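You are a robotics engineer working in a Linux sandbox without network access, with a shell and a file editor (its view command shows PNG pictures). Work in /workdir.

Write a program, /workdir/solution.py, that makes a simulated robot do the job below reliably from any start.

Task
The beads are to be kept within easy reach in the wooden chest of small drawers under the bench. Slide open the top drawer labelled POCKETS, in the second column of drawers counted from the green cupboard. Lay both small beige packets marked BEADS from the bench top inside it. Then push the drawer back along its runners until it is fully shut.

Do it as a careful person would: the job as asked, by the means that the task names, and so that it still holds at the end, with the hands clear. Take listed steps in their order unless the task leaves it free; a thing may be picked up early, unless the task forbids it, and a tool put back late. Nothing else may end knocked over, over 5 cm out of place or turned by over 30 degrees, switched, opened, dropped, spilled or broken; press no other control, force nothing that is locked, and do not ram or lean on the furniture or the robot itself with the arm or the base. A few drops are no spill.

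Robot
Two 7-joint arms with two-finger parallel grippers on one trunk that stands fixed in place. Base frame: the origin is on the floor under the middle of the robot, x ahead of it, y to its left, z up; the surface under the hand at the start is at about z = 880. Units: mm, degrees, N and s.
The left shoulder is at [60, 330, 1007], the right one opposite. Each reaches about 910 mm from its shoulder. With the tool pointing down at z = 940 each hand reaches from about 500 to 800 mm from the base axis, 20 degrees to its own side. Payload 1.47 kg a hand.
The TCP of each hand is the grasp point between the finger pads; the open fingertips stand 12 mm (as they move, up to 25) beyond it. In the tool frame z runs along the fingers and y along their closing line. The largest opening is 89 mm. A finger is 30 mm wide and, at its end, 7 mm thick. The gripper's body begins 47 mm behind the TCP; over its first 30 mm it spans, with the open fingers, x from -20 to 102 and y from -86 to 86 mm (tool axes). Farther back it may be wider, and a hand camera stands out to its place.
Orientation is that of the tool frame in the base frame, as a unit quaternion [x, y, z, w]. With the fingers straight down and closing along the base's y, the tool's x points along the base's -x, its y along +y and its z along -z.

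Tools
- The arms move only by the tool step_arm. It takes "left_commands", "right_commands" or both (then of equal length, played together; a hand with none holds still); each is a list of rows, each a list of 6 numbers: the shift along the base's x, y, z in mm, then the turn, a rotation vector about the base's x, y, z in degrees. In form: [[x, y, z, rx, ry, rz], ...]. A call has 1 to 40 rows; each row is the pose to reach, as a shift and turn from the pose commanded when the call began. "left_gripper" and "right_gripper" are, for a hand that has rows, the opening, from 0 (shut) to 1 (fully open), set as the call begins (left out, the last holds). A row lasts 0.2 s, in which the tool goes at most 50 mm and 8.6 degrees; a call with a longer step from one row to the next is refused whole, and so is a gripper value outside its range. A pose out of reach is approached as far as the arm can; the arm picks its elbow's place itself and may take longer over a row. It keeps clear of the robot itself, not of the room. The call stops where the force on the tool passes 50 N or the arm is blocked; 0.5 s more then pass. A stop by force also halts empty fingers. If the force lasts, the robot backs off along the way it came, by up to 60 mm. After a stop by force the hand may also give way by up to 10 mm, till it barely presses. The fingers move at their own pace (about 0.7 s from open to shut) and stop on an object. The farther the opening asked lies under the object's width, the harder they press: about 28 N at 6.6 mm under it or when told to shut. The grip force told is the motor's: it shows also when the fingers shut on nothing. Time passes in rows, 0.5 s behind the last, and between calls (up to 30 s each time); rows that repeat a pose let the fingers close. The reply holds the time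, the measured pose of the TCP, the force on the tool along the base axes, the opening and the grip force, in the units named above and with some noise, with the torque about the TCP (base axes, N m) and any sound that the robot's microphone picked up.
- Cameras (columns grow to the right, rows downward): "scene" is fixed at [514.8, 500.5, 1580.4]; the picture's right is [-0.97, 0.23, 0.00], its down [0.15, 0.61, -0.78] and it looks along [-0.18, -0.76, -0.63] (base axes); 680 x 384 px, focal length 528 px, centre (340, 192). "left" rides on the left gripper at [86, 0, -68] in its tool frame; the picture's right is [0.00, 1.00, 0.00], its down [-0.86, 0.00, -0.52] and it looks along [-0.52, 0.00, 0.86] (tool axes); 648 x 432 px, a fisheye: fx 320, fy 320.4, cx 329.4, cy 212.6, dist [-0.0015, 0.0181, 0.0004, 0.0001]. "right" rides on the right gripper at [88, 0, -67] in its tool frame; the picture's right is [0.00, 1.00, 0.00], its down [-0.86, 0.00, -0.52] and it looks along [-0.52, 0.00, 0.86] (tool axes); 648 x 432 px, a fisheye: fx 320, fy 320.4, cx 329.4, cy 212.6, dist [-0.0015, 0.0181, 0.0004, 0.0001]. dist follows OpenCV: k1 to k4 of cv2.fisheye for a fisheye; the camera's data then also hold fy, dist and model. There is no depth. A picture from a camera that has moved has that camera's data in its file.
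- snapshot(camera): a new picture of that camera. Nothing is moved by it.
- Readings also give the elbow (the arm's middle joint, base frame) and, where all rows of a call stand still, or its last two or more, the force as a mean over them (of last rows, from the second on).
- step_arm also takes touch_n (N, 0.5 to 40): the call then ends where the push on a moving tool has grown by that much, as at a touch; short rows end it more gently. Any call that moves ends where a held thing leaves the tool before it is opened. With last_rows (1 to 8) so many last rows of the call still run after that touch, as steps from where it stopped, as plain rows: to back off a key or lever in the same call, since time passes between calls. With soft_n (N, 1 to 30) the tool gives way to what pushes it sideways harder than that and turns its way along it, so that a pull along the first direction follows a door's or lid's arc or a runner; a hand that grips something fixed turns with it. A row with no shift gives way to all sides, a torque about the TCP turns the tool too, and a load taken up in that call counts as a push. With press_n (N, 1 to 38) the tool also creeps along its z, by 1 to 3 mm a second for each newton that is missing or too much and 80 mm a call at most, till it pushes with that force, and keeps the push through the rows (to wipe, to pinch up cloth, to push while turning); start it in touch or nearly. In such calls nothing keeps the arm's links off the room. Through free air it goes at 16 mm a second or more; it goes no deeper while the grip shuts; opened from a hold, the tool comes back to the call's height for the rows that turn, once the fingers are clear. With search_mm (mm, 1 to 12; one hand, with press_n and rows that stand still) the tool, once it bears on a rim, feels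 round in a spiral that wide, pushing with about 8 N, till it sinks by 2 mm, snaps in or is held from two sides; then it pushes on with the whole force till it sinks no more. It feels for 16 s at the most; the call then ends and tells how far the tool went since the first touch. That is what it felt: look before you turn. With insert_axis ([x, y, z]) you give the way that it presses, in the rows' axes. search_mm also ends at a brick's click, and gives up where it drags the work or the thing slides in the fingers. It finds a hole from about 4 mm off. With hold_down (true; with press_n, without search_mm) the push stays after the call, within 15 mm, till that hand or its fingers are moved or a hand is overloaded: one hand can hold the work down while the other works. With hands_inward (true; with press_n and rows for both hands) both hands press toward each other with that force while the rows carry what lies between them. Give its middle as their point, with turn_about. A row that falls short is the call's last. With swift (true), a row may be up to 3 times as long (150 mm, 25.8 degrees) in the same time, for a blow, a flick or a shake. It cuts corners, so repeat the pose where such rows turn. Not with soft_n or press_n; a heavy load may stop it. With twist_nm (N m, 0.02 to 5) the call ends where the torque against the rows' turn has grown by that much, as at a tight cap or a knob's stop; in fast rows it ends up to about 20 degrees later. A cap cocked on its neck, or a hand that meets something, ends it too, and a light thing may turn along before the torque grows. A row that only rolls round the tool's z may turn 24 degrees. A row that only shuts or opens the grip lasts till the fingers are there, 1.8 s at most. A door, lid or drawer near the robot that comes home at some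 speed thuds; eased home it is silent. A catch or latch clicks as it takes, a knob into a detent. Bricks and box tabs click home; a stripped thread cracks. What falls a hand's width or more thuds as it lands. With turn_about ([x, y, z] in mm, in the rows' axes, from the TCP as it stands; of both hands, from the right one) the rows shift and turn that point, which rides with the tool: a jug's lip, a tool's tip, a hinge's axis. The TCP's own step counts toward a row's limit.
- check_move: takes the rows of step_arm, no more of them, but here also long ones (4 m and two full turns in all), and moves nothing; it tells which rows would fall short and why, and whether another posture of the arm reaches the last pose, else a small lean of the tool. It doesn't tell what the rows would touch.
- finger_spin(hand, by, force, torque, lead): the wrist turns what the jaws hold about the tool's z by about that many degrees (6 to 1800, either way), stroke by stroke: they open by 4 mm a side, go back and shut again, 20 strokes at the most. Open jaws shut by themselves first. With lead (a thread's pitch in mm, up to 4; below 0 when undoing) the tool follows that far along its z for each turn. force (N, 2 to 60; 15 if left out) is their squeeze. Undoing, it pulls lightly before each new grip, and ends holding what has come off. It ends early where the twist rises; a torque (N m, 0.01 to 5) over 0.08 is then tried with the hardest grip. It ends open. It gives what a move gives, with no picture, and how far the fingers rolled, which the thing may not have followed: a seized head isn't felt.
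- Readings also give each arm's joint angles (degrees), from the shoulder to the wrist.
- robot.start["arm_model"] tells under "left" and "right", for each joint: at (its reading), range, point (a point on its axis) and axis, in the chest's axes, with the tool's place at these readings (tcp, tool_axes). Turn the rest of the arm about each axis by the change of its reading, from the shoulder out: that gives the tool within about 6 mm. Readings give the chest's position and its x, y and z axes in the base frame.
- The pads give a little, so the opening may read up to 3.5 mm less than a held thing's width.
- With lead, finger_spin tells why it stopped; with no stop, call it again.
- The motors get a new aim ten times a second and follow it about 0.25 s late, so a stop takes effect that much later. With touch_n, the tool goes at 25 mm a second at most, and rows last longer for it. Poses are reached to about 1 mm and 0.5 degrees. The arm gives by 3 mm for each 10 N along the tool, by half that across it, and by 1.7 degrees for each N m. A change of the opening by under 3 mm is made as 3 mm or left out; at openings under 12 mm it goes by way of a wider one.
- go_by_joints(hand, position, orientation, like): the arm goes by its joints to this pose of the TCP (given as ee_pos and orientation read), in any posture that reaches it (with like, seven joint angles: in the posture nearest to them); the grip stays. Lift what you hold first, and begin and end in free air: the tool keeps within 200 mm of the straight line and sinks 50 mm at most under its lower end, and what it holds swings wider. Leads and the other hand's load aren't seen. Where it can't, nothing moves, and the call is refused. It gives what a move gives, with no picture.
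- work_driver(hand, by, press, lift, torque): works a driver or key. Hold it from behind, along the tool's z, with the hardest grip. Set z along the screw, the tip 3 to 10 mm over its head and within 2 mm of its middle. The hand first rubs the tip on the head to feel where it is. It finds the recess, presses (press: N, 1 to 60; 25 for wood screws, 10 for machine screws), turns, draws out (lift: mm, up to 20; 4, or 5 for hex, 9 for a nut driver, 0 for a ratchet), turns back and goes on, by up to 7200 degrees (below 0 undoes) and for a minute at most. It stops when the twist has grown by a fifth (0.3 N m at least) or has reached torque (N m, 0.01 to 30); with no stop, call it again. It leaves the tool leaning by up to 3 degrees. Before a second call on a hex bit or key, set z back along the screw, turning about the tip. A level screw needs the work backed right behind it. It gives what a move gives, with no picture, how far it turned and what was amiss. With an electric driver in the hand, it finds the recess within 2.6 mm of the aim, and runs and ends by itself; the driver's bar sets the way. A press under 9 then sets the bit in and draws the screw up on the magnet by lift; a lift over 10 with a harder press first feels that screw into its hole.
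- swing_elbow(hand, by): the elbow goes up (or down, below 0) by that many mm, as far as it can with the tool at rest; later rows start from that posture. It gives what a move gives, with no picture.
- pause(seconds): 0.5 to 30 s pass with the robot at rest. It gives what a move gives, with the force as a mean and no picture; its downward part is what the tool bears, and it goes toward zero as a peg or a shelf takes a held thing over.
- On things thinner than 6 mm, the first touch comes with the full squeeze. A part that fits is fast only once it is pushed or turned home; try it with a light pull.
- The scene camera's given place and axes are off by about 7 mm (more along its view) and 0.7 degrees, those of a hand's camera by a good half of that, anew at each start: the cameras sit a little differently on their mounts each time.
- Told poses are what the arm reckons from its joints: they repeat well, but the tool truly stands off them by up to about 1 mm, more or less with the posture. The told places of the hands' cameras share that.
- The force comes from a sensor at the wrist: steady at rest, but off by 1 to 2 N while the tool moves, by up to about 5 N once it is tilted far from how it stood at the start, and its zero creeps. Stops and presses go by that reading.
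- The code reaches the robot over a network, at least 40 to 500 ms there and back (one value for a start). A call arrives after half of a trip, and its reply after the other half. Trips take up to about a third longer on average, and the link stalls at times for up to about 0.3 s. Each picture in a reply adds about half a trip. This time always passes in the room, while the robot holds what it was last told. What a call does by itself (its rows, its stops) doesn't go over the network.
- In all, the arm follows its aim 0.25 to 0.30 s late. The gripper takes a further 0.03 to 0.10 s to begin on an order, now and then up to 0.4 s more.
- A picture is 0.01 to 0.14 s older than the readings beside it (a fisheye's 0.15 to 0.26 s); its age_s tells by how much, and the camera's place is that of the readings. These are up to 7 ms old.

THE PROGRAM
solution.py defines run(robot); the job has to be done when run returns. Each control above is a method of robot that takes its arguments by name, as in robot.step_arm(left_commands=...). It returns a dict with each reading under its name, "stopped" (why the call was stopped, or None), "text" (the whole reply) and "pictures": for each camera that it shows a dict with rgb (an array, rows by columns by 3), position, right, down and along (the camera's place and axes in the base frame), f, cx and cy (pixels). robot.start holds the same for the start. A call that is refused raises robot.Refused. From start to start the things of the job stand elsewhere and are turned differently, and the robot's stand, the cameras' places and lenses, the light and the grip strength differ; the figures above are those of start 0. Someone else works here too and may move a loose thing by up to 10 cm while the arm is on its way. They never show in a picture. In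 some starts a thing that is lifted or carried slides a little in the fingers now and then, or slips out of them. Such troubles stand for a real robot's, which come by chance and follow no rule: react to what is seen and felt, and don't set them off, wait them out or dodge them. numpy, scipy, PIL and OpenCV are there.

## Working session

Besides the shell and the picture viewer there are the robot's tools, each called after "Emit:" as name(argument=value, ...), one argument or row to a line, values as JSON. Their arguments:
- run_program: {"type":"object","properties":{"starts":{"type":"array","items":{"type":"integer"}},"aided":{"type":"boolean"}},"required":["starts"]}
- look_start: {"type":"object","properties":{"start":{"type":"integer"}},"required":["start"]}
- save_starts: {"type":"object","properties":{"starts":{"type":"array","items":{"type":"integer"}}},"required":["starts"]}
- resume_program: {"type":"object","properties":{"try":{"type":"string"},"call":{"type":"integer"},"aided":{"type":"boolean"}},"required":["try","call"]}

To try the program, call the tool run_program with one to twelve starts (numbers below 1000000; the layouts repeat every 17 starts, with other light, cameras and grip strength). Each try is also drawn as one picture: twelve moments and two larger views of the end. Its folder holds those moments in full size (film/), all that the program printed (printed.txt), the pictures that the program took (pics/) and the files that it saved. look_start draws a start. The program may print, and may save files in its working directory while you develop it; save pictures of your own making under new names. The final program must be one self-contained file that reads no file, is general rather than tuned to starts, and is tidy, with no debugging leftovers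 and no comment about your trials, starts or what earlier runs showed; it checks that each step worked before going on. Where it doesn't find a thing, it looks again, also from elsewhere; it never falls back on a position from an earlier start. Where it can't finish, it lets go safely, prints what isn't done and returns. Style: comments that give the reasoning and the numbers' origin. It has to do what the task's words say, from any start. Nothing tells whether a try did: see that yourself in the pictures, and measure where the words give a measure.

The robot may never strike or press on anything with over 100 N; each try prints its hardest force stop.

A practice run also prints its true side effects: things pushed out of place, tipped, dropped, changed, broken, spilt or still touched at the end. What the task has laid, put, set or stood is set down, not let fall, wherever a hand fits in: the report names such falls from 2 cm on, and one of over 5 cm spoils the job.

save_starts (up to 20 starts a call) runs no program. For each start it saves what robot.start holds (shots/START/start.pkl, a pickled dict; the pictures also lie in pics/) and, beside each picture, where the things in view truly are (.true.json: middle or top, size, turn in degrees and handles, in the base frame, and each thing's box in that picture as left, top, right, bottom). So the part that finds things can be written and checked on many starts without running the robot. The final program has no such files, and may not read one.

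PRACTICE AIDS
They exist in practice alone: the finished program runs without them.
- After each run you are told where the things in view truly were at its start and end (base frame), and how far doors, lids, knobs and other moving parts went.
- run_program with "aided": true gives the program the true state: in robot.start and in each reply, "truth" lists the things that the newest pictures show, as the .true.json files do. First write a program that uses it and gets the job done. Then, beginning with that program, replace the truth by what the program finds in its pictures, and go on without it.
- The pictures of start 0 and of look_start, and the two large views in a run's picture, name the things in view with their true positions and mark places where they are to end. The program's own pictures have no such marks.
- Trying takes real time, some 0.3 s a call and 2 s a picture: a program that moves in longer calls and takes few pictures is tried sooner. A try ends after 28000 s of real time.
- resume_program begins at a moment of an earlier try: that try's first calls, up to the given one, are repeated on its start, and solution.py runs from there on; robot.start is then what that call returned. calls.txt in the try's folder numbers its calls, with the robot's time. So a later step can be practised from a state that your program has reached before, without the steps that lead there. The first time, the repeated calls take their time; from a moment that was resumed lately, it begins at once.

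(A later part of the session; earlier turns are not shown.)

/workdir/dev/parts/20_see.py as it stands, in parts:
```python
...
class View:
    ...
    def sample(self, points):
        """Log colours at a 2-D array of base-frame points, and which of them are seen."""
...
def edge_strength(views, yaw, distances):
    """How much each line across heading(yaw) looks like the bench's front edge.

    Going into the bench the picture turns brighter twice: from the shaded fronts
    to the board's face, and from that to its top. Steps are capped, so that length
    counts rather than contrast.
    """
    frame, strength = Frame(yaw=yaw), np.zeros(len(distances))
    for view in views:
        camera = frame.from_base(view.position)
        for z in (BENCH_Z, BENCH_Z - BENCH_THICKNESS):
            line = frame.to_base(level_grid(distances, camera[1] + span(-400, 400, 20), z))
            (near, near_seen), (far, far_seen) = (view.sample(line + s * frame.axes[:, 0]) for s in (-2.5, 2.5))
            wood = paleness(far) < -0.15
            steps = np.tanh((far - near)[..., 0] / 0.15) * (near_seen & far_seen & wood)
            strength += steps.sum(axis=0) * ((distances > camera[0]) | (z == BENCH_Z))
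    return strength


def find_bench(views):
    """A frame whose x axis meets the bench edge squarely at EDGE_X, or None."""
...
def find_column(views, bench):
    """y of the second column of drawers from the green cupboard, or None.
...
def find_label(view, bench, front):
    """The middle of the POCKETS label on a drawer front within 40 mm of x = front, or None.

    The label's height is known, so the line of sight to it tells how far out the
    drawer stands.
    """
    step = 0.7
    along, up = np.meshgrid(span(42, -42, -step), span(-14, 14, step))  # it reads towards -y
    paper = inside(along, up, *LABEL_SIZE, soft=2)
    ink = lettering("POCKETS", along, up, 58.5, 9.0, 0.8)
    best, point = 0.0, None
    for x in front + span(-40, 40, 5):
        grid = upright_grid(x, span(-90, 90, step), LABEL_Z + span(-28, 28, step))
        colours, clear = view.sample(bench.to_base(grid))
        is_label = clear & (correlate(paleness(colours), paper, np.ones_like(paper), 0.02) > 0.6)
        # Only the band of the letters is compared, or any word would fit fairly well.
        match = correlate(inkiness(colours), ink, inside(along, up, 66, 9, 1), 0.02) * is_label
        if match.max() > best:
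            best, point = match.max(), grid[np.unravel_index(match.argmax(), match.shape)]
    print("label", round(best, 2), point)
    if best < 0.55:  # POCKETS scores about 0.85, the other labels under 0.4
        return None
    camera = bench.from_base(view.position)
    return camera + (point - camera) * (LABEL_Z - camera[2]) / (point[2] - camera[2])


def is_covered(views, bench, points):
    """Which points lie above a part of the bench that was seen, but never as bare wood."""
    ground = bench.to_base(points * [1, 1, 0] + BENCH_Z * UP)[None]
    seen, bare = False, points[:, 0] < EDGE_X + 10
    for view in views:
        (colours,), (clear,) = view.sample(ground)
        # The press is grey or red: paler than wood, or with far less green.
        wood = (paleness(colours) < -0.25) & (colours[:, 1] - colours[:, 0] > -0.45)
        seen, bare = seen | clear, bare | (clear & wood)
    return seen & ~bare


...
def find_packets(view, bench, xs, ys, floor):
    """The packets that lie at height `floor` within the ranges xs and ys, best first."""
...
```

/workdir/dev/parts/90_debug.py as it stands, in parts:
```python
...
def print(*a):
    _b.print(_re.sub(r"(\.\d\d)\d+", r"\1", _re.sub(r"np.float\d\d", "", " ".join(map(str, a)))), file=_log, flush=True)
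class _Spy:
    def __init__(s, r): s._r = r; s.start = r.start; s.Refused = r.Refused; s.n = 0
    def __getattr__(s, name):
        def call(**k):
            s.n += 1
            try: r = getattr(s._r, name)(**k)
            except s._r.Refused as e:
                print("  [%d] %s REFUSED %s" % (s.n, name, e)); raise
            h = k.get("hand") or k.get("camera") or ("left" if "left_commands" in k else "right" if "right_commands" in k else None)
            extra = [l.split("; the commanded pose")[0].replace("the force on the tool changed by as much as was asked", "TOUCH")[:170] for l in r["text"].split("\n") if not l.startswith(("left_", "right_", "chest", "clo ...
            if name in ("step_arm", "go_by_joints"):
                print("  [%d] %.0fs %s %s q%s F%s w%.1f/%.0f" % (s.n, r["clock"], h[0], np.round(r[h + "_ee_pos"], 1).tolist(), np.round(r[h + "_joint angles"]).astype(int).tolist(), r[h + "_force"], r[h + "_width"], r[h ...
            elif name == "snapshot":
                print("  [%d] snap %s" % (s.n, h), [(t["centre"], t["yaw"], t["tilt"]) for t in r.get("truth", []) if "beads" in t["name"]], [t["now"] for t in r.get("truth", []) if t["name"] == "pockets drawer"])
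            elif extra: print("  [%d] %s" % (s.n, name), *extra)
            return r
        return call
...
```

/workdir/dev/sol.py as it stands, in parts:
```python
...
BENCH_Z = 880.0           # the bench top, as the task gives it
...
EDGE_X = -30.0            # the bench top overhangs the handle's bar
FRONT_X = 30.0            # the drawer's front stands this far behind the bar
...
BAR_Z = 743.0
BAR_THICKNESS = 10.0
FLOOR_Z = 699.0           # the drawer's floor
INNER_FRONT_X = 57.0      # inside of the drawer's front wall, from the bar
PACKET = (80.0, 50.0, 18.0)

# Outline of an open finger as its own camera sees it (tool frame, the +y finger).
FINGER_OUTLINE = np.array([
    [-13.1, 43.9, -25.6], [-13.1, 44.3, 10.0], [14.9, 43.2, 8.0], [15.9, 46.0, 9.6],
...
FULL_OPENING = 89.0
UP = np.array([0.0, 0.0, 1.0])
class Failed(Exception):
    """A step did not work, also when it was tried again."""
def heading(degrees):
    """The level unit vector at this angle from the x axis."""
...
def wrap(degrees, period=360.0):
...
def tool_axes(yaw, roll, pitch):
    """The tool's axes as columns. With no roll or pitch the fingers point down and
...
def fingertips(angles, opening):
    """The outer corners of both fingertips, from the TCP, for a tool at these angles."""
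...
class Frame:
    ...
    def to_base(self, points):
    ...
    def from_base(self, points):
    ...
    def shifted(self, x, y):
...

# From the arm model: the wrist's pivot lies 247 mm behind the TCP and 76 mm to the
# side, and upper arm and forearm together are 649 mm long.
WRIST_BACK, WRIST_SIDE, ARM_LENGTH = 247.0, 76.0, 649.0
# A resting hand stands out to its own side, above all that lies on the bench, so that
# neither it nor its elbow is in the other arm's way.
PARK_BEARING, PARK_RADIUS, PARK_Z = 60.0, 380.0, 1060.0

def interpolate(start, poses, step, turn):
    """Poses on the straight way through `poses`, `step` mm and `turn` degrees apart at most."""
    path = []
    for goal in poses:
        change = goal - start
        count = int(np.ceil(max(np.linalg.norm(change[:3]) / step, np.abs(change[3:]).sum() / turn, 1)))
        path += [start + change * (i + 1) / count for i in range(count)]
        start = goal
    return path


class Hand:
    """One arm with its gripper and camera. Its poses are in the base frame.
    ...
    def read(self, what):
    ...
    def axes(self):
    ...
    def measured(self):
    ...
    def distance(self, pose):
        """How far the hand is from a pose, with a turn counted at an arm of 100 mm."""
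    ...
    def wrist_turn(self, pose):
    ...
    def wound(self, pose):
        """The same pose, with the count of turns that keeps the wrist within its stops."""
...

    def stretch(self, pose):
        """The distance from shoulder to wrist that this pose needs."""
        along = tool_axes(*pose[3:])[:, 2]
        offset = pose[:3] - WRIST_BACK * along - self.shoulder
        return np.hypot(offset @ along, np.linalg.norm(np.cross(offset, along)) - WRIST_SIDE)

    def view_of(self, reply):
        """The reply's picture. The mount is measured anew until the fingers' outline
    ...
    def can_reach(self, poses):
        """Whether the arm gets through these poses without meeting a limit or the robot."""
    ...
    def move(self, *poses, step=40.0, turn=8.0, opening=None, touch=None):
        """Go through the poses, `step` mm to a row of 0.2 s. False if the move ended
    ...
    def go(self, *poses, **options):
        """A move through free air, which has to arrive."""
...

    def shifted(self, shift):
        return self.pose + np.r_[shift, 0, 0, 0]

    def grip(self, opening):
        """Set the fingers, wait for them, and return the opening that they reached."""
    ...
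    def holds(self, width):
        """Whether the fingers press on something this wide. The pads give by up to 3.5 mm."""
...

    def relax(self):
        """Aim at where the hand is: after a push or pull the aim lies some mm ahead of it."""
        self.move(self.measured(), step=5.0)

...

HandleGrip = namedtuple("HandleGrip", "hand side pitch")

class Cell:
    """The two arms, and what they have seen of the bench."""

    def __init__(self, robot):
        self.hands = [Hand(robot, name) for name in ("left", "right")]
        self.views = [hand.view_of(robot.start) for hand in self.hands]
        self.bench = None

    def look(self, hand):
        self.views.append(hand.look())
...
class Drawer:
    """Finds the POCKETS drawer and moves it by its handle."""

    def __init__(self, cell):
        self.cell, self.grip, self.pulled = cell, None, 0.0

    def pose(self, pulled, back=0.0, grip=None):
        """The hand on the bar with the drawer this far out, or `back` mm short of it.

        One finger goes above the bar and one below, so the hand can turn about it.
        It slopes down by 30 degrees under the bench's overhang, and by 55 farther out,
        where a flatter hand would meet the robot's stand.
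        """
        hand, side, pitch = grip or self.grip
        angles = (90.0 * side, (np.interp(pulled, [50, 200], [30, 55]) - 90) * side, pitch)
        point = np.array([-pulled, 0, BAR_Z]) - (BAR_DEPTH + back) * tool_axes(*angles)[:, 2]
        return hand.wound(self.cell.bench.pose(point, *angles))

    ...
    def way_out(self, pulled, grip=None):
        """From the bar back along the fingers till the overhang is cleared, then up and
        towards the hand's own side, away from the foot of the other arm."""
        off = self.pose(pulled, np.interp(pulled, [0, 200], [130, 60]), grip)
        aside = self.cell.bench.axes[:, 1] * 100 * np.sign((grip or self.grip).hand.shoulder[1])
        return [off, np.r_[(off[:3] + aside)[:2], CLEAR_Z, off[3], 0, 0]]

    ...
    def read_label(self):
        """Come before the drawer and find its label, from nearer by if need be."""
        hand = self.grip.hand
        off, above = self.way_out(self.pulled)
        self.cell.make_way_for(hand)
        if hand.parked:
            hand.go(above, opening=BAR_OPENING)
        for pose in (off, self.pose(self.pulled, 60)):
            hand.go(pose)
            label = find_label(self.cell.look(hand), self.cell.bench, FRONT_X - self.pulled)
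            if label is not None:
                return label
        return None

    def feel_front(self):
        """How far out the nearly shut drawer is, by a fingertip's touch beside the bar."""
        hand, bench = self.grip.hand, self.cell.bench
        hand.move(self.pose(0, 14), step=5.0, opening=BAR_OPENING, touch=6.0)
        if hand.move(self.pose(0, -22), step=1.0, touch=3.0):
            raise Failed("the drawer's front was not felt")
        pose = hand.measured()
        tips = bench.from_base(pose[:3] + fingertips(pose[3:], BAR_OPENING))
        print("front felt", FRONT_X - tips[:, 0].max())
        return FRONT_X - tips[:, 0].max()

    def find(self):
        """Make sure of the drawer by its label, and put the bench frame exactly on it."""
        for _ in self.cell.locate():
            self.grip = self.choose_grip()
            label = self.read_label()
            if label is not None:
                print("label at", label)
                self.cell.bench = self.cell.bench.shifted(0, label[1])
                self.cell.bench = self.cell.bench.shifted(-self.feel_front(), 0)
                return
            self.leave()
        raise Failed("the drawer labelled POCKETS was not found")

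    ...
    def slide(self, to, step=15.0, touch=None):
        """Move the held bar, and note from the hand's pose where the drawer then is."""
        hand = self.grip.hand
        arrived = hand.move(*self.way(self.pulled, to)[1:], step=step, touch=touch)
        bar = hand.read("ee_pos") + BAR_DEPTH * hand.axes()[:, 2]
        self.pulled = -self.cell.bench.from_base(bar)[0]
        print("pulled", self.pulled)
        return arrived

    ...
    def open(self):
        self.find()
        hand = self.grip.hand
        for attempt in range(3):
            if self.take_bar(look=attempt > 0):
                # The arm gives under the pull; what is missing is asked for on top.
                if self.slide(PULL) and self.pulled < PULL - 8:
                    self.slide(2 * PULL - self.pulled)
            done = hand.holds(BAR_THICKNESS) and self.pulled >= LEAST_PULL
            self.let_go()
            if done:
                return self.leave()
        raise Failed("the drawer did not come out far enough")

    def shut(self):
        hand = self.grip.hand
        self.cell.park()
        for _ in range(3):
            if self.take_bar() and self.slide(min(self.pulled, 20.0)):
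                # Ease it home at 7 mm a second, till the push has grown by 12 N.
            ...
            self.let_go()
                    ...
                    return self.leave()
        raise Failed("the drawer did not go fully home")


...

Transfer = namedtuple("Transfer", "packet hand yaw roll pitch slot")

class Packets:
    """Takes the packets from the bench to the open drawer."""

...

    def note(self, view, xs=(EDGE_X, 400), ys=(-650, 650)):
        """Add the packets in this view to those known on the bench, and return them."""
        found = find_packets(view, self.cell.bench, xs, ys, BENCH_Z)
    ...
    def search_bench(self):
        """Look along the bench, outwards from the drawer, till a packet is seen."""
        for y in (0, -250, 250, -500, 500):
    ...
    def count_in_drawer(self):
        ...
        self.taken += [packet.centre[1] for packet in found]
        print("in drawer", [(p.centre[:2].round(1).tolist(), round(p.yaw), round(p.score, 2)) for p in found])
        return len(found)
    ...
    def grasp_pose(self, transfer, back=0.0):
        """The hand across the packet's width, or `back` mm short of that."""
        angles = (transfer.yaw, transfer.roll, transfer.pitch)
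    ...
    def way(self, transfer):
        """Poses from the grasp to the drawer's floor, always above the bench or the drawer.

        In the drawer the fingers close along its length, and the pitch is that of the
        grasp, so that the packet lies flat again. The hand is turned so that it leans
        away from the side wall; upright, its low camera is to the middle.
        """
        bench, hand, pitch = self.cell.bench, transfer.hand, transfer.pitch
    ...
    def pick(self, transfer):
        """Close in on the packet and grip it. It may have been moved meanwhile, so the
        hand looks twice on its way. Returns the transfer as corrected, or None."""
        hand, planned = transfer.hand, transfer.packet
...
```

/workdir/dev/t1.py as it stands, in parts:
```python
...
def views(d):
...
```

View /workdir/runs/011_start12/film.png

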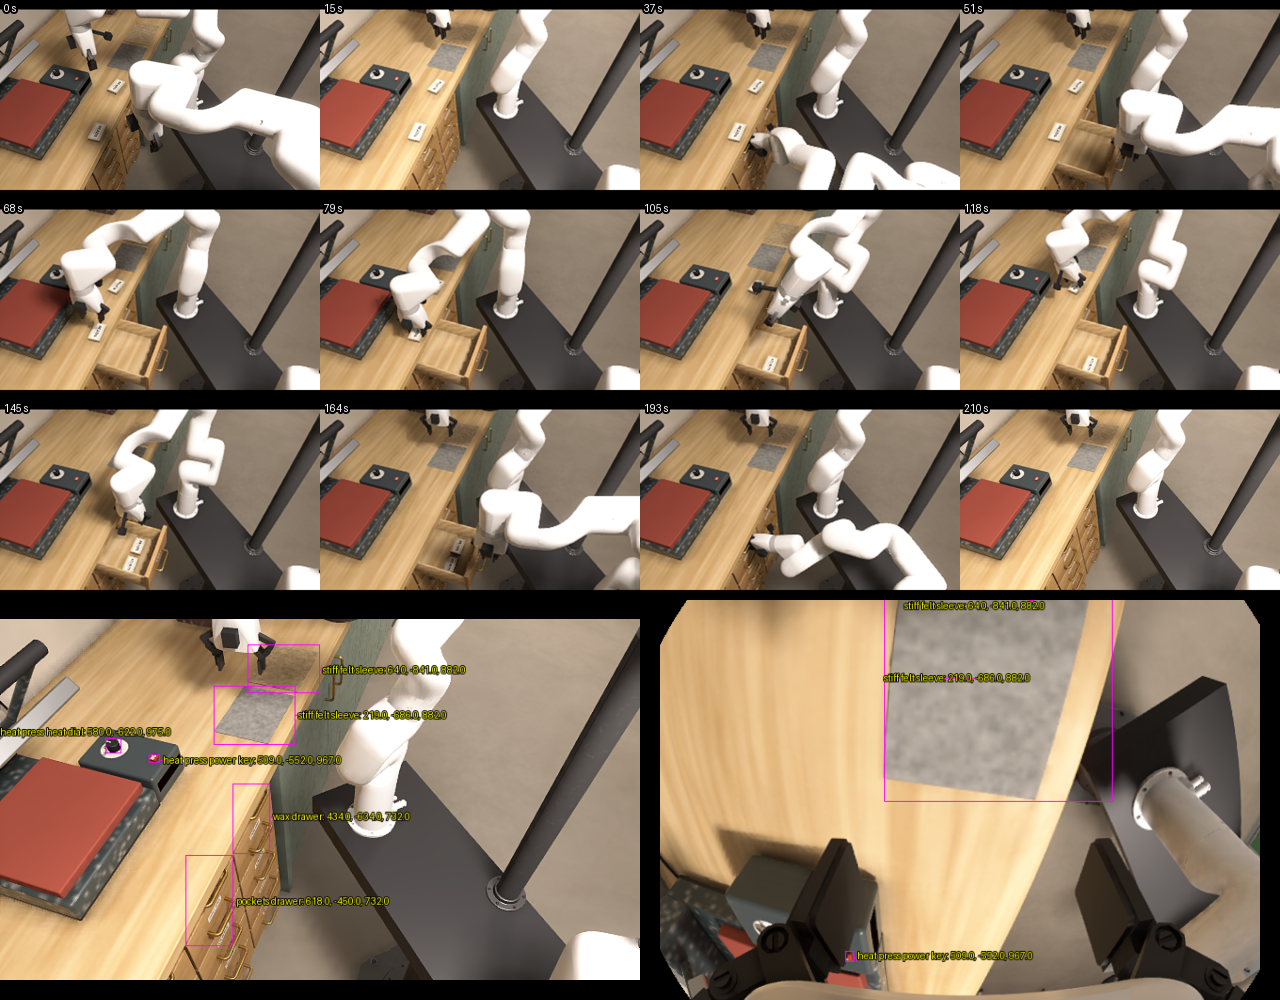

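```bash
cd /workdir/dev; cat > parts/40_job.py <<'E'
class Cell:
    """The two arms, and what they have seen of the bench."""

    def __init__(self, robot):
        self.hands = [Hand(robot, name) for name in ("left", "right")]
        self.views = [hand.view_of(robot.start) for hand in self.hands]
        self.bench = None

    def look(self, hand):
        self.views.append(hand.look())
        return self.views[-1]

    def make_way_for(self, hand):
        for other in self.hands:
            if other is not hand:
                other.park()

    def park(self):
        for hand in self.hands:
            hand.park()

    def look_around(self, turn):
        """Further pictures of the furniture, from the resting places with the wrists turned."""
        self.park()
        for hand in self.hands:
            hand.move(np.r_[hand.pose[:3], hand.bearing(hand.pose) + turn, 0, 25], opening=FULL_OPENING)
            self.look(hand)

    def find_frame(self):
        """Set up the bench frame from all pictures so far; False if they do not show it."""
        bench = find_bench(self.views)
        column = None if bench is None else find_column(self.views, bench)
        if column is not None:
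            self.bench = bench.shifted(0, column)
        return column is not None


# ----------------------------------------------------------------------------------
# The drawer
# ----------------------------------------------------------------------------------

# Round a packet the gripper's knuckles span 153 mm. They have to pass between the
# drawer's front wall and the bench edge, which are (pull - 87) mm apart.
PULL, LEAST_PULL = 275.0, 250.0
BAR_OPENING = 28.0  # 9 mm of play each side, and the upper finger still fits behind the bar
BAR_DEPTH = 10.0    # the TCP stays this short of the bar, so that the tips clear the front

HandleGrip = namedtuple("HandleGrip", "hand side pitch")


class Drawer:
    """Finds the POCKETS drawer and moves it by its handle."""

    def __init__(self, cell):
        self.cell, self.grip, self.pulled = cell, None, 0.0

    def pose(self, pulled, back=0.0, grip=None):
        """The hand on the bar with the drawer this far out, or `back` mm short of it.

        One finger goes above the bar and one below, so the hand can turn about it.
        It slopes down by 30 degrees under the bench's overhang, and by 55 farther out,
        where a flatter hand would meet the robot's stand.
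        """
        hand, side, pitch = grip or self.grip
        angles = (90.0 * side, (np.interp(pulled, [50, 200], [30, 55]) - 90) * side, pitch)
        point = np.array([-pulled, 0, BAR_Z]) - (BAR_DEPTH + back) * tool_axes(*angles)[:, 2]
        return hand.wound(self.cell.bench.pose(point, *angles))

    def way(self, start, end, grip=None):
        count = 2 + int(abs(end - start) / 40)
        return [self.pose(pulled, 0, grip) for pulled in np.linspace(start, end, count)]

    def way_out(self, pulled, grip=None):
        """From the bar back along the fingers till the overhang is cleared, then up and
        towards the hand's own side, away from the foot of the other arm."""
        off = self.pose(pulled, np.interp(pulled, [0, 200], [130, 60]), grip)
        aside = self.cell.bench.axes[:, 1] * 100 * np.sign((grip or self.grip).hand.shoulder[1])
        return [off, np.r_[(off[:3] + aside)[:2], CLEAR_Z, off[3], 0, 0]]

    def choose_grip(self):
        """The hand and its attitude that work the whole travel most easily, or None."""
        for hand in self.cell.hands:
            hand.grip(BAR_OPENING)  # the robot's check of a move goes by the present opening
        self.cell.park()
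        options = []
        for grip in itertools.starmap(HandleGrip, itertools.product(self.cell.hands, (1, -1), (0, 15, -15))):
            way = self.way(0, PULL + 10, grip)  # the aim runs ahead of a pulling hand
            path = self.way_out(0, grip)[::-1] + way + self.way_out(PULL, grip)
            turn = max(abs(grip.hand.wrist_turn(pose)) for pose in way)
            options.append((abs(grip.pitch) + turn / 5 - min(grip.hand.margin(way), 60), grip, path))
        for _, grip, path in sorted(options, key=lambda option: option[0]):
            if grip.hand.can_reach(path):
                debug("grip", grip.hand.name, grip[1:], round(_))
                return grip
        return None

    def read_label(self):
        """Come before the drawer and find its label, from nearer by if need be."""
        hand = self.grip.hand
        off, above = self.way_out(self.pulled)
        if hand.parked:
            hand.go(above, opening=BAR_OPENING)
        for pose in (off, self.pose(self.pulled, 40)):
            hand.go(pose, step=25.0)
            label = find_label(self.cell.look(hand), self.cell.bench, FRONT_X - self.pulled)
            if label is not None:
                debug("label at", label)
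                return label
        return None

    def feel_front(self):
        """How far out the shut or nearly shut drawer is, by a fingertip's touch above the bar."""
        hand = self.grip.hand
        hand.go(self.pose(0, 14), step=10.0)
        if hand.move(self.pose(0, -22), step=1.0, touch=3.0):
            raise Failed("the drawer's front was not felt")
        pose = hand.measured()
        tips = self.cell.bench.from_base(pose[:3] + fingertips(pose[3:], BAR_OPENING))
        debug("front felt", FRONT_X - tips[:, 0].max())
        return FRONT_X - tips[:, 0].max()

    def find(self):
        """Find the drawer by its place, make sure of it by its label, and put the bench
        frame exactly on it. While that fails, the hands look from elsewhere."""
        for turn in (None, 60, -60, 0, 120, -120):
            if turn is not None:
                self.cell.look_around(turn)
            self.grip = self.choose_grip() if self.cell.find_frame() else None
            if self.grip is None:
                continue
            label = self.read_label()
            if label is not None:
                self.cell.bench = self.cell.bench.shifted(label[0] - FRONT_X, label[1])
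                self.cell.bench = self.cell.bench.shifted(-self.feel_front(), 0)
                return
            self.leave()
        raise Failed("no drawer labelled POCKETS was found within reach")

    def approach(self):
        """Bring the fingers before the bar, wherever the drawer now stands."""
        label = self.read_label()
        # The label tells the travel to about 4 mm, less well than the hand that left it.
        if label is not None and abs(FRONT_X - label[0] - self.pulled) > 6:
            self.pulled = max(FRONT_X - label[0], 0.0)
        self.grip.hand.go(self.pose(self.pulled, 30), step=15.0)

    def take_bar(self):
        hand = self.grip.hand
        hand.move(self.pose(self.pulled), step=4.0, touch=8.0)
        hand.grip(0)
        return hand.holds(BAR_THICKNESS)

    def slide(self, to, step=15.0, touch=None):
        """Move the held bar, and note from the hand's pose where the drawer then is."""
        hand = self.grip.hand
        arrived = hand.move(*self.way(self.pulled, to)[1:], step=step, touch=touch)
        bar = hand.read("ee_pos") + BAR_DEPTH * hand.axes()[:, 2]
        self.pulled = -self.cell.bench.from_base(bar)[0]
        debug("pulled", self.pulled)
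        return arrived

    def let_go(self):
        """Open the fingers, with the aim taken back to the hand so that it does not spring."""
        hand = self.grip.hand
        hand.move(hand.measured(), step=5.0)
        hand.grip(BAR_OPENING)

    def leave(self):
        hand = self.grip.hand
        off, above = self.way_out(self.pulled)
        hand.go(off, step=15.0)
        hand.go(above)
        hand.upright(above)
        hand.park()

    def open(self):
        self.find()
        for attempt in range(3):
            if attempt:
                self.approach()
            # The arm gives under the pull; if much is missing, that is asked for on top.
            if self.take_bar() and self.slide(PULL) and self.pulled < PULL - 10:
                self.slide(2 * PULL - self.pulled)
            done = self.grip.hand.holds(BAR_THICKNESS) and self.pulled >= LEAST_PULL
            self.let_go()
            if done:
                return self.leave()
        raise Failed("the drawer did not come out far enough")

    def shut(self):
        self.cell.park()
        for attempt in range(3):
            self.approach()
            if self.take_bar() and self.slide(min(self.pulled, 20.0)):
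                # It is eased home at 7 mm a second, till the push has grown by 12 N or more.
                self.slide(-30.0, step=1.5, touch=12.0 + 10 * attempt)
            self.let_go()
            # The bar may slide in the fingers, so only the front tells that it is home.
            if self.pulled < 6:
                self.pulled = self.feel_front()
                if self.pulled < 1.0:  # two touches of the shut drawer agree to half of that
                    return self.leave()
        raise Failed("the drawer did not go fully home")


# ----------------------------------------------------------------------------------
# The packets
# ----------------------------------------------------------------------------------

PICK_OPENING = PACKET[1] + 16     # 8 mm of play each side; a close look is good to 3 mm
SQUEEZE = PACKET[1] - 6           # about 15 N: a firm hold on 0.5 N that leaves no mark
RELEASE_OPENING = PACKET[1] + 10
TIP_GAP = 3.0                     # fingertips above the ground, with the packet on it
HOVERS = (100.0, 40.0)            # the hand looks from this far back on its way in
LIFT = 32.0                       # enough to pass over the other packet
SLOTS_Y = (50.0, -50.0)           # end to end in the 218 mm wide drawer, with 20 mm gaps
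# The gripper's outermost low parts (tool frame), with 10 mm to spare: camera, the box
# opposite it, knuckles and linkage. They are low enough to meet the heat press.
LOW_PARTS = np.array([[112, 0, -66], [75, 0, -66], [-66, 0, -82],
                      *itertools.product((-20, 20), (-88, 88), [-59]),
                      *itertools.product((-20, 20), (-66, 66), [-33])], float)

Transfer = namedtuple("Transfer", "packet hand yaw roll pitch slot")


def apart(one, other):
    return np.linalg.norm(one.centre - other.centre)


def raised(pose, z):
    return np.r_[pose[:2], z, pose[3:]]


def tcp_over(ground, angles):
    """Where the TCP is when the fingers hold a packet that lies on this point. The
    pads' middle is 0.7 of the way from the TCP to the tips."""
    tips = fingertips(angles, PACKET[1])
    return np.r_[ground[:2] - 0.7 * tips.mean(axis=0)[:2], ground[2] + TIP_GAP - tips[:, 2].min()]


class Packets:
    """Takes the packets from the bench to the open drawer."""

    def __init__(self, cell, drawer):
        self.cell, self.drawer = cell, drawer
        self.loose = []    # packets last seen on the bench
        self.taken = []    # y of the places in the drawer where one was laid or seen
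        self.misses = []   # transfers that did not work

    def note(self, view, xs=(EDGE_X, 400), ys=(-650, 650)):
        """Add the packets in this view to those known on the bench, and return them."""
        found = find_packets(view, self.cell.bench, xs, ys, BENCH_Z)
        self.loose = found + [old for old in self.loose if all(apart(old, new) > 45 for new in found)]
        debug("packets", [(p.centre[:2].round(1).tolist(), round(p.yaw), round(p.score, 2)) for p in found])
        return found

    def forget(self, packet):
        self.loose = [other for other in self.loose if other is not packet]

    def look_down(self, x, y):
        """A picture from above this place, or None if it is out of reach. Pitched by 25
        degrees, the camera looks nearly straight down and past the fingers."""
        options = []
        for hand, yaw in itertools.product(self.cell.hands, (0, 45, -45, 90, -90)):
            pose = hand.wound(self.cell.bench.pose([x, y, CLEAR_Z + 30], yaw, 0, 25))
            if hand.margin([pose]) > 0:
                # Best is the hand that is out already, with its wide picture along the bench.
                cost = 150 * hand.parked + abs(yaw) / 2 + abs(hand.wrist_turn(pose)) / 4
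                options.append((cost - min(hand.margin([pose]), 60), hand, pose))
        for _, hand, pose in sorted(options, key=lambda option: option[0]):
            self.cell.make_way_for(hand)
            if hand.can_reach([pose]):
                hand.go(pose, opening=FULL_OPENING)
                return self.cell.look(hand)
        return None

    def search_bench(self):
        """Look along the bench, outwards from the drawer, till a packet is seen."""
        for y in (0, -250, 250, -500, 500):
            view = self.look_down(40, y)
            if view is not None and self.note(view):
                return

    def count_in_drawer(self):
        view = self.look_down(self.slot_x() - 25, 0)
        xs = (INNER_FRONT_X - self.drawer.pulled, FRONT_X)
        found = [] if view is None else find_packets(view, self.cell.bench, xs, (-100, 100), FLOOR_Z)
        self.taken += [packet.centre[1] for packet in found]
        debug("in drawer", [(p.centre[:2].round(1).tolist(), round(p.yaw), round(p.score, 2)) for p in found])
        return len(found)

    def slot_x(self):
        """Midway between the drawer's front wall and the bench edge."""
        return (INNER_FRONT_X - self.drawer.pulled + EDGE_X) / 2

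    def grasp_pose(self, transfer, back=0.0):
        """The hand across the packet's width, or `back` mm short of that."""
        angles = (transfer.yaw, transfer.roll, transfer.pitch)
        point = tcp_over(np.r_[transfer.packet.centre[:2], BENCH_Z], angles)
        return self.cell.bench.pose(point - back * tool_axes(*angles)[:, 2], *angles)

    def way(self, transfer):
        """Poses from the grasp to the drawer's floor, always above the bench or the drawer.

        In the drawer the fingers close along its length, and the pitch is that of the
        grasp, so that the packet lies flat again. The hand is turned so that it leans
        away from the side wall; if it is upright, its low camera is to the middle.
        """
        bench, pitch = self.cell.bench, transfer.pitch
        grasp = self.grasp_pose(transfer)
        _, y, z = bench.from_base(grasp[:3]) + LIFT * UP
        side = np.sign(transfer.slot) * (1 if pitch > 0 else -1)
        angles = (90 * side, 0, pitch)
        slot = np.array([self.slot_x(), transfer.slot, FLOOR_Z])
        down = transfer.hand.wound(bench.pose(tcp_over(slot, angles), *angles))
        # The packet is drawn away from the press before it is turned. Where it leaves
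        # the bench, the hand leans towards the robot to spare the arm's reach.
        front = np.r_[bench.to_base([20, y, z]), grasp[3:]]
        edge = np.r_[bench.to_base([0, np.clip(y, -70, 70), z]), down[3], -8 * side, pitch]
        return [raised(grasp, z), front, edge, raised(down, z), down]

    def poses(self, transfer):
        return [self.grasp_pose(transfer, back) for back in (HOVERS[0], 0)] + self.way(transfer)

    def cost(self, transfer):
        """How awkward a transfer is, on a scale where 12 degrees of pitch count 12."""
        hand, bench, poses = transfer.hand, self.cell.bench, self.poses(transfer)
        if hand.margin(poses) < 0:
            return np.inf
        # Tilt takes pad off the packet's 18 mm side, and roll does so fastest.
        tilt = transfer.pitch ** 2 / 12 + 6 * abs(transfer.roll)
        strain = max(30 - hand.margin(poses), 0)
        twist = max(max(abs(hand.wrist_turn(pose)) for pose in poses) - 130, 0) / 2
        parts = bench.from_base(poses[1][:3] + LOW_PARTS @ tool_axes(*poses[1][3:]).T)
        crowding = 1.5 * np.clip(TALLEST_Z - parts[:, 2], 0, 12) @ is_covered(self.cell.views, bench, parts)
        overlap = 10 * max([PACKET[0] - abs(transfer.slot - y) for y in self.taken] + [0])
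        repeats = 60 * sum(apart(miss.packet, transfer.packet) < 20 and abs(wrap(miss.yaw - transfer.yaw)) < 20
                           and (miss.roll, miss.pitch) == (transfer.roll, transfer.pitch) for miss in self.misses)
        return tilt + strain + twist + crowding + overlap + repeats

    def plan(self):
        """The easiest transfer that also leaves the other packet a slot in reach, or None."""
        bench, options = self.cell.bench, []
        for packet, hand, flip, roll, pitch, slot in itertools.product(
                self.loose, self.cell.hands, (0, 180), (0, 8, -8), (0, 12, -12, 22, -22, 30), SLOTS_Y):
            yaw = hand.wound(bench.pose(packet.centre, packet.yaw + flip))[3] - bench.yaw
            transfer = Transfer(packet, hand, yaw, roll, pitch, slot)
            if (cost := self.cost(transfer)) < np.inf:
                options.append((cost, transfer))

        def total(option):
            cost, transfer = option
            rest = [c for c, other in options if other.packet is not transfer.packet and other.slot != transfer.slot]
            return cost + (0 if self.taken else min(rest + [300]) / 2)

        for cost, transfer in sorted(options, key=total)[:40]:
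            self.cell.make_way_for(transfer.hand)
            if transfer.hand.can_reach(self.poses(transfer)):
                debug("plan", round(cost), transfer.packet.centre[:2].round(), transfer.hand.name, transfer[2:])
                return transfer
        return None

    def pick(self, transfer):
        """Close in on the packet and grip it. It may have been moved meanwhile, so the
        hand looks twice on its way. Returns the transfer as corrected, or None."""
        hand, planned, cost = transfer.hand, transfer.packet, self.cost(transfer)
        x, y, _ = planned.centre
        self.forget(planned)
        for back in HOVERS:
            hand.go(self.grasp_pose(transfer, back), opening=PICK_OPENING)
            found = self.note(self.cell.look(hand), (x - 130, x + 130), (y - 130, y + 130))
            same = [packet for packet in found
                    if apart(packet, planned) < 15 and abs(wrap(packet.yaw - planned.yaw, 180)) < 12]
            if not same or self.cost(transfer) > cost + 15:  # moved, or now seen to be hemmed in
                break
            self.forget(same[0])
            transfer = transfer._replace(packet=same[0], yaw=transfer.yaw + wrap(same[0].yaw - transfer.yaw, 180))
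        else:
            hand.go(self.grasp_pose(transfer, HOVERS[-1] - 8), step=10.0)
            if hand.move(self.grasp_pose(transfer), step=3.0, touch=5.0):
                hand.grip(SQUEEZE)
                if hand.holds(PACKET[1]):
                    return transfer
                hand.grip(PICK_OPENING)
            self.misses.append(transfer)
        hand.go(self.grasp_pose(transfer, HOVERS[0]), step=20.0)
        return None

    def lay(self, transfer):
        """Carry the held packet into the drawer and set it down there. If something is in
        the way it is taken back to the bench; if it slips out, the hand only rises."""
        hand = transfer.hand
        lifted, front, edge, over, down = self.way(transfer)
        legs = [(lifted, 10.0, None), (front, 25.0, None), (edge, 25.0, None), (over, 25.0, None),
                (raised(down, down[2] + 22), 5.0, 8.0)]
        passed = []
        for pose, step, touch in legs:
            if not hand.move(pose, step=step, touch=touch):
                break
            passed.append(pose)
        else:
            self.taken.append(transfer.slot)
        if hand.holds(PACKET[1]) and len(passed) < len(legs):
            self.misses.append(transfer)
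            hand.move(*passed[::-1], step=15.0)
            down = self.grasp_pose(transfer)
        if hand.holds(PACKET[1]):
            # It may have slid in the fingers, so the ground is found by touch, at 8 mm a second.
            hand.move(raised(hand.pose, down[2] - 6), step=1.6, touch=3.0)
        hand.grip(RELEASE_OPENING)
        hand.go(raised(hand.pose, over[2]), step=20.0)
        hand.move(raised(hand.pose, CLEAR_Z - 20))  # as high as the arm gets

    def put_away(self):
        for view in self.cell.views[:2]:
            self.note(view)
        for _ in range(12):  # two transfers, and room for moved packets, misses and slips
            if not self.loose:
                self.search_bench()
            if not self.loose:
                raise Failed("fewer than two were seen in the drawer, and none is seen on the bench")
            transfer = self.plan()
            if transfer is None:
                self.loose = []  # what is out of reach is looked for anew
            elif held := self.pick(transfer):
                self.lay(held)
                if self.count_in_drawer() >= 2:
                    return
        raise Failed("a packet on the bench could not be reached or kept hold of")


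def run(robot):
    cell = Cell(robot)
    drawer = Drawer(cell)

    def attempt(what, step):
        try:
            step()
            return True
        except (Failed, robot.Refused) as reason:
            print(f"Not done: {what} ({reason}).")
            for hand in cell.hands:
                hand.withdraw()
            return False

    if attempt("opening the POCKETS drawer", drawer.open):
        laid = attempt("laying both BEADS packets in the drawer", Packets(cell, drawer).put_away)
    else:
        laid = False
        print("Not done: laying the BEADS packets in the drawer.")
    # A drawer that was moved is shut in any case.
    if drawer.pulled > 1.0 and attempt("shutting the drawer", drawer.shut) and laid:
        print("Done: both packets were seen in the POCKETS drawer, and it was felt to be shut.")
E
python3 - <<'E'
p='parts/30_hand.py';s=open(p).read()
s=s.replace('''WRIST_BACK, WRIST_SIDE, ARM_LENGTH = 247.0, 76.0, 649.0
''','''WRIST_BACK, WRIST_SIDE, ARM_LENGTH = 247.0, 76.0, 649.0
ARM_FOLDED = 230.0  # shoulder to wrist, with the elbow near its stop
''').replace('''# From the arm model: the wrist's pivot''','''# From the arm model: the wrist's pivot''')
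s=s.replace('''    def stretch(self, pose):''','''    def margin(self, poses):
        """By how much these poses spare the arm from being fully stretched or folded."""
        stretches = [self.stretch(pose) for pose in poses]
        return min(ARM_LENGTH - max(stretches), min(stretches) - ARM_FOLDED)

    def stretch(self, pose):''')
a=s.index('    def relax(self)')
s=s[:a]+'''    def upright(self, pose):
        """Go by joints to a pose in free air, with the elbow straight above the shoulder.
        Along straight ways the elbow drifts sideways, and would sink lower each time."""
        quaternion = Rotation.from_matrix(tool_axes(*pose[3:])).as_quat()
        first, last = self.senses * [self.bearing(pose), self.wrist_turn(pose)]
        try:
            self.reply = self.robot.go_by_joints(
                hand=self.name, position=pose[:3].tolist(), orientation=quaternion.tolist(),
                like=[float(first), 0, 0, 100, 0, 80, float(last)])
        except self.robot.Refused:
            return  # nothing has moved, and the present posture has to do
        self.pose = pose
        if self.distance(pose) > 20:
            self.pose = self.measured()

    def park(self):
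        if self.parked:
            return
        bearing = PARK_BEARING * np.sign(self.shoulder[1])
        wrist = np.clip(self.wrist_turn(self.pose), -90, 90)
        place = np.r_[(self.shoulder + PARK_RADIUS * heading(bearing))[:2], PARK_Z, bearing + wrist, 0, 0]
        if self.can_reach([place]):
            self.move(place)  # the straight way is the one known to be free
        self.upright(place)
        if self.distance(place) > 20:
            raise Failed(f"the {self.name} hand did not get to its resting place")
        self.parked = True

    def withdraw(self):
        """After a failure: let go, and leave for the resting place with care."""
        try:
            if self.read("grasp_force") > 5:
                self.grip(self.read("width") + 14)
            along = self.axes()[:, 2]
            if along[2] > -0.84:  # flatter than 57 degrees: the hand is at the drawer's front
                self.move(self.pose - np.r_[130 * along, 0, 0, 0], step=5.0, touch=15.0)
            if self.pose[2] < CLEAR_Z - 25:
                self.move(raised(self.pose, CLEAR_Z), step=5.0, touch=15.0)
            if self.pose[2] >= CLEAR_Z - 25:
                self.park()
        except (Failed, self.robot.Refused) as reason:
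            print(f"Not done: clearing the {self.name} hand ({reason}).")


'''
s=s.replace('''    def shifted(self, shift):
        return self.pose + np.r_[shift, 0, 0, 0]

''','')
s=s.replace('''def interpolate(''','''def raised(pose, z):
    return np.r_[pose[:2], z, pose[3:]]


def interpolate(''')
open(p,'w').write(s)
p='parts/40_job.py';s=open(p).read()
s=s.replace('''def raised(pose, z):
    return np.r_[pose[:2], z, pose[3:]]


''','');open(p,'w').write(s)
p='parts/10_head.py';s=open(p).read()
s=s.replace('''PACKET = (80.0, 50.0, 18.0)
''','''PACKET = (80.0, 50.0, 18.0)
TALLEST_Z = 985.0         # the heat press's dial, the tallest thing near the bench's front
CLEAR_Z = 1020.0          # with the TCP this high, the fingers pass over it
''');open(p,'w').write(s)
p='parts/20_see.py';s=open(p).read()
s=s.replace('''    for view in views:
        (colours,), (clear,) = view.sample(ground)
''','''    for view in (view for view in views if view.position[2] > TALLEST_Z):
        (colours,), (clear,) = view.sample(ground)
''').replace('seen, bare = False, points','seen, bare = np.zeros(len(points), bool), points').replace('print("label"','debug("label"');open(p,'w').write(s)
p='parts/90_debug.py';s=open(p).read()
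s=s.replace('class _Spy:','debug = print\nclass _Spy:').replace('''[(t["centre"], t["yaw"], t["tilt"]) for t in r.get("truth", []) if "beads" in t["name"]], [t["now"] for t in r.get("truth", []) if t["name"] == "pockets drawer"])''','''*[(t["centre"], t["yaw"], t["tilt"]) for t in r.get("truth", []) if "beads" in t["name"]])''')
open(p,'w').write(s)
E
cat > build.sh <<'E'
cd /workdir/dev; cat parts/[1-8]*.py > /tmp/all.py; grep -v '^ *debug(' /tmp/all.py > sol.py
if [ "$1" = final ]; then cp sol.py ../solution.py; else cat /tmp/all.py parts/90_debug.py > ../solution.py; fi
python3 -c "import sol"
E
sh build.sh; wc -l sol.py; python3 -m pyflakes sol.py 2>&1 | head
```

```text
1013 sol.py
python3.13: No module named pyflakes
```

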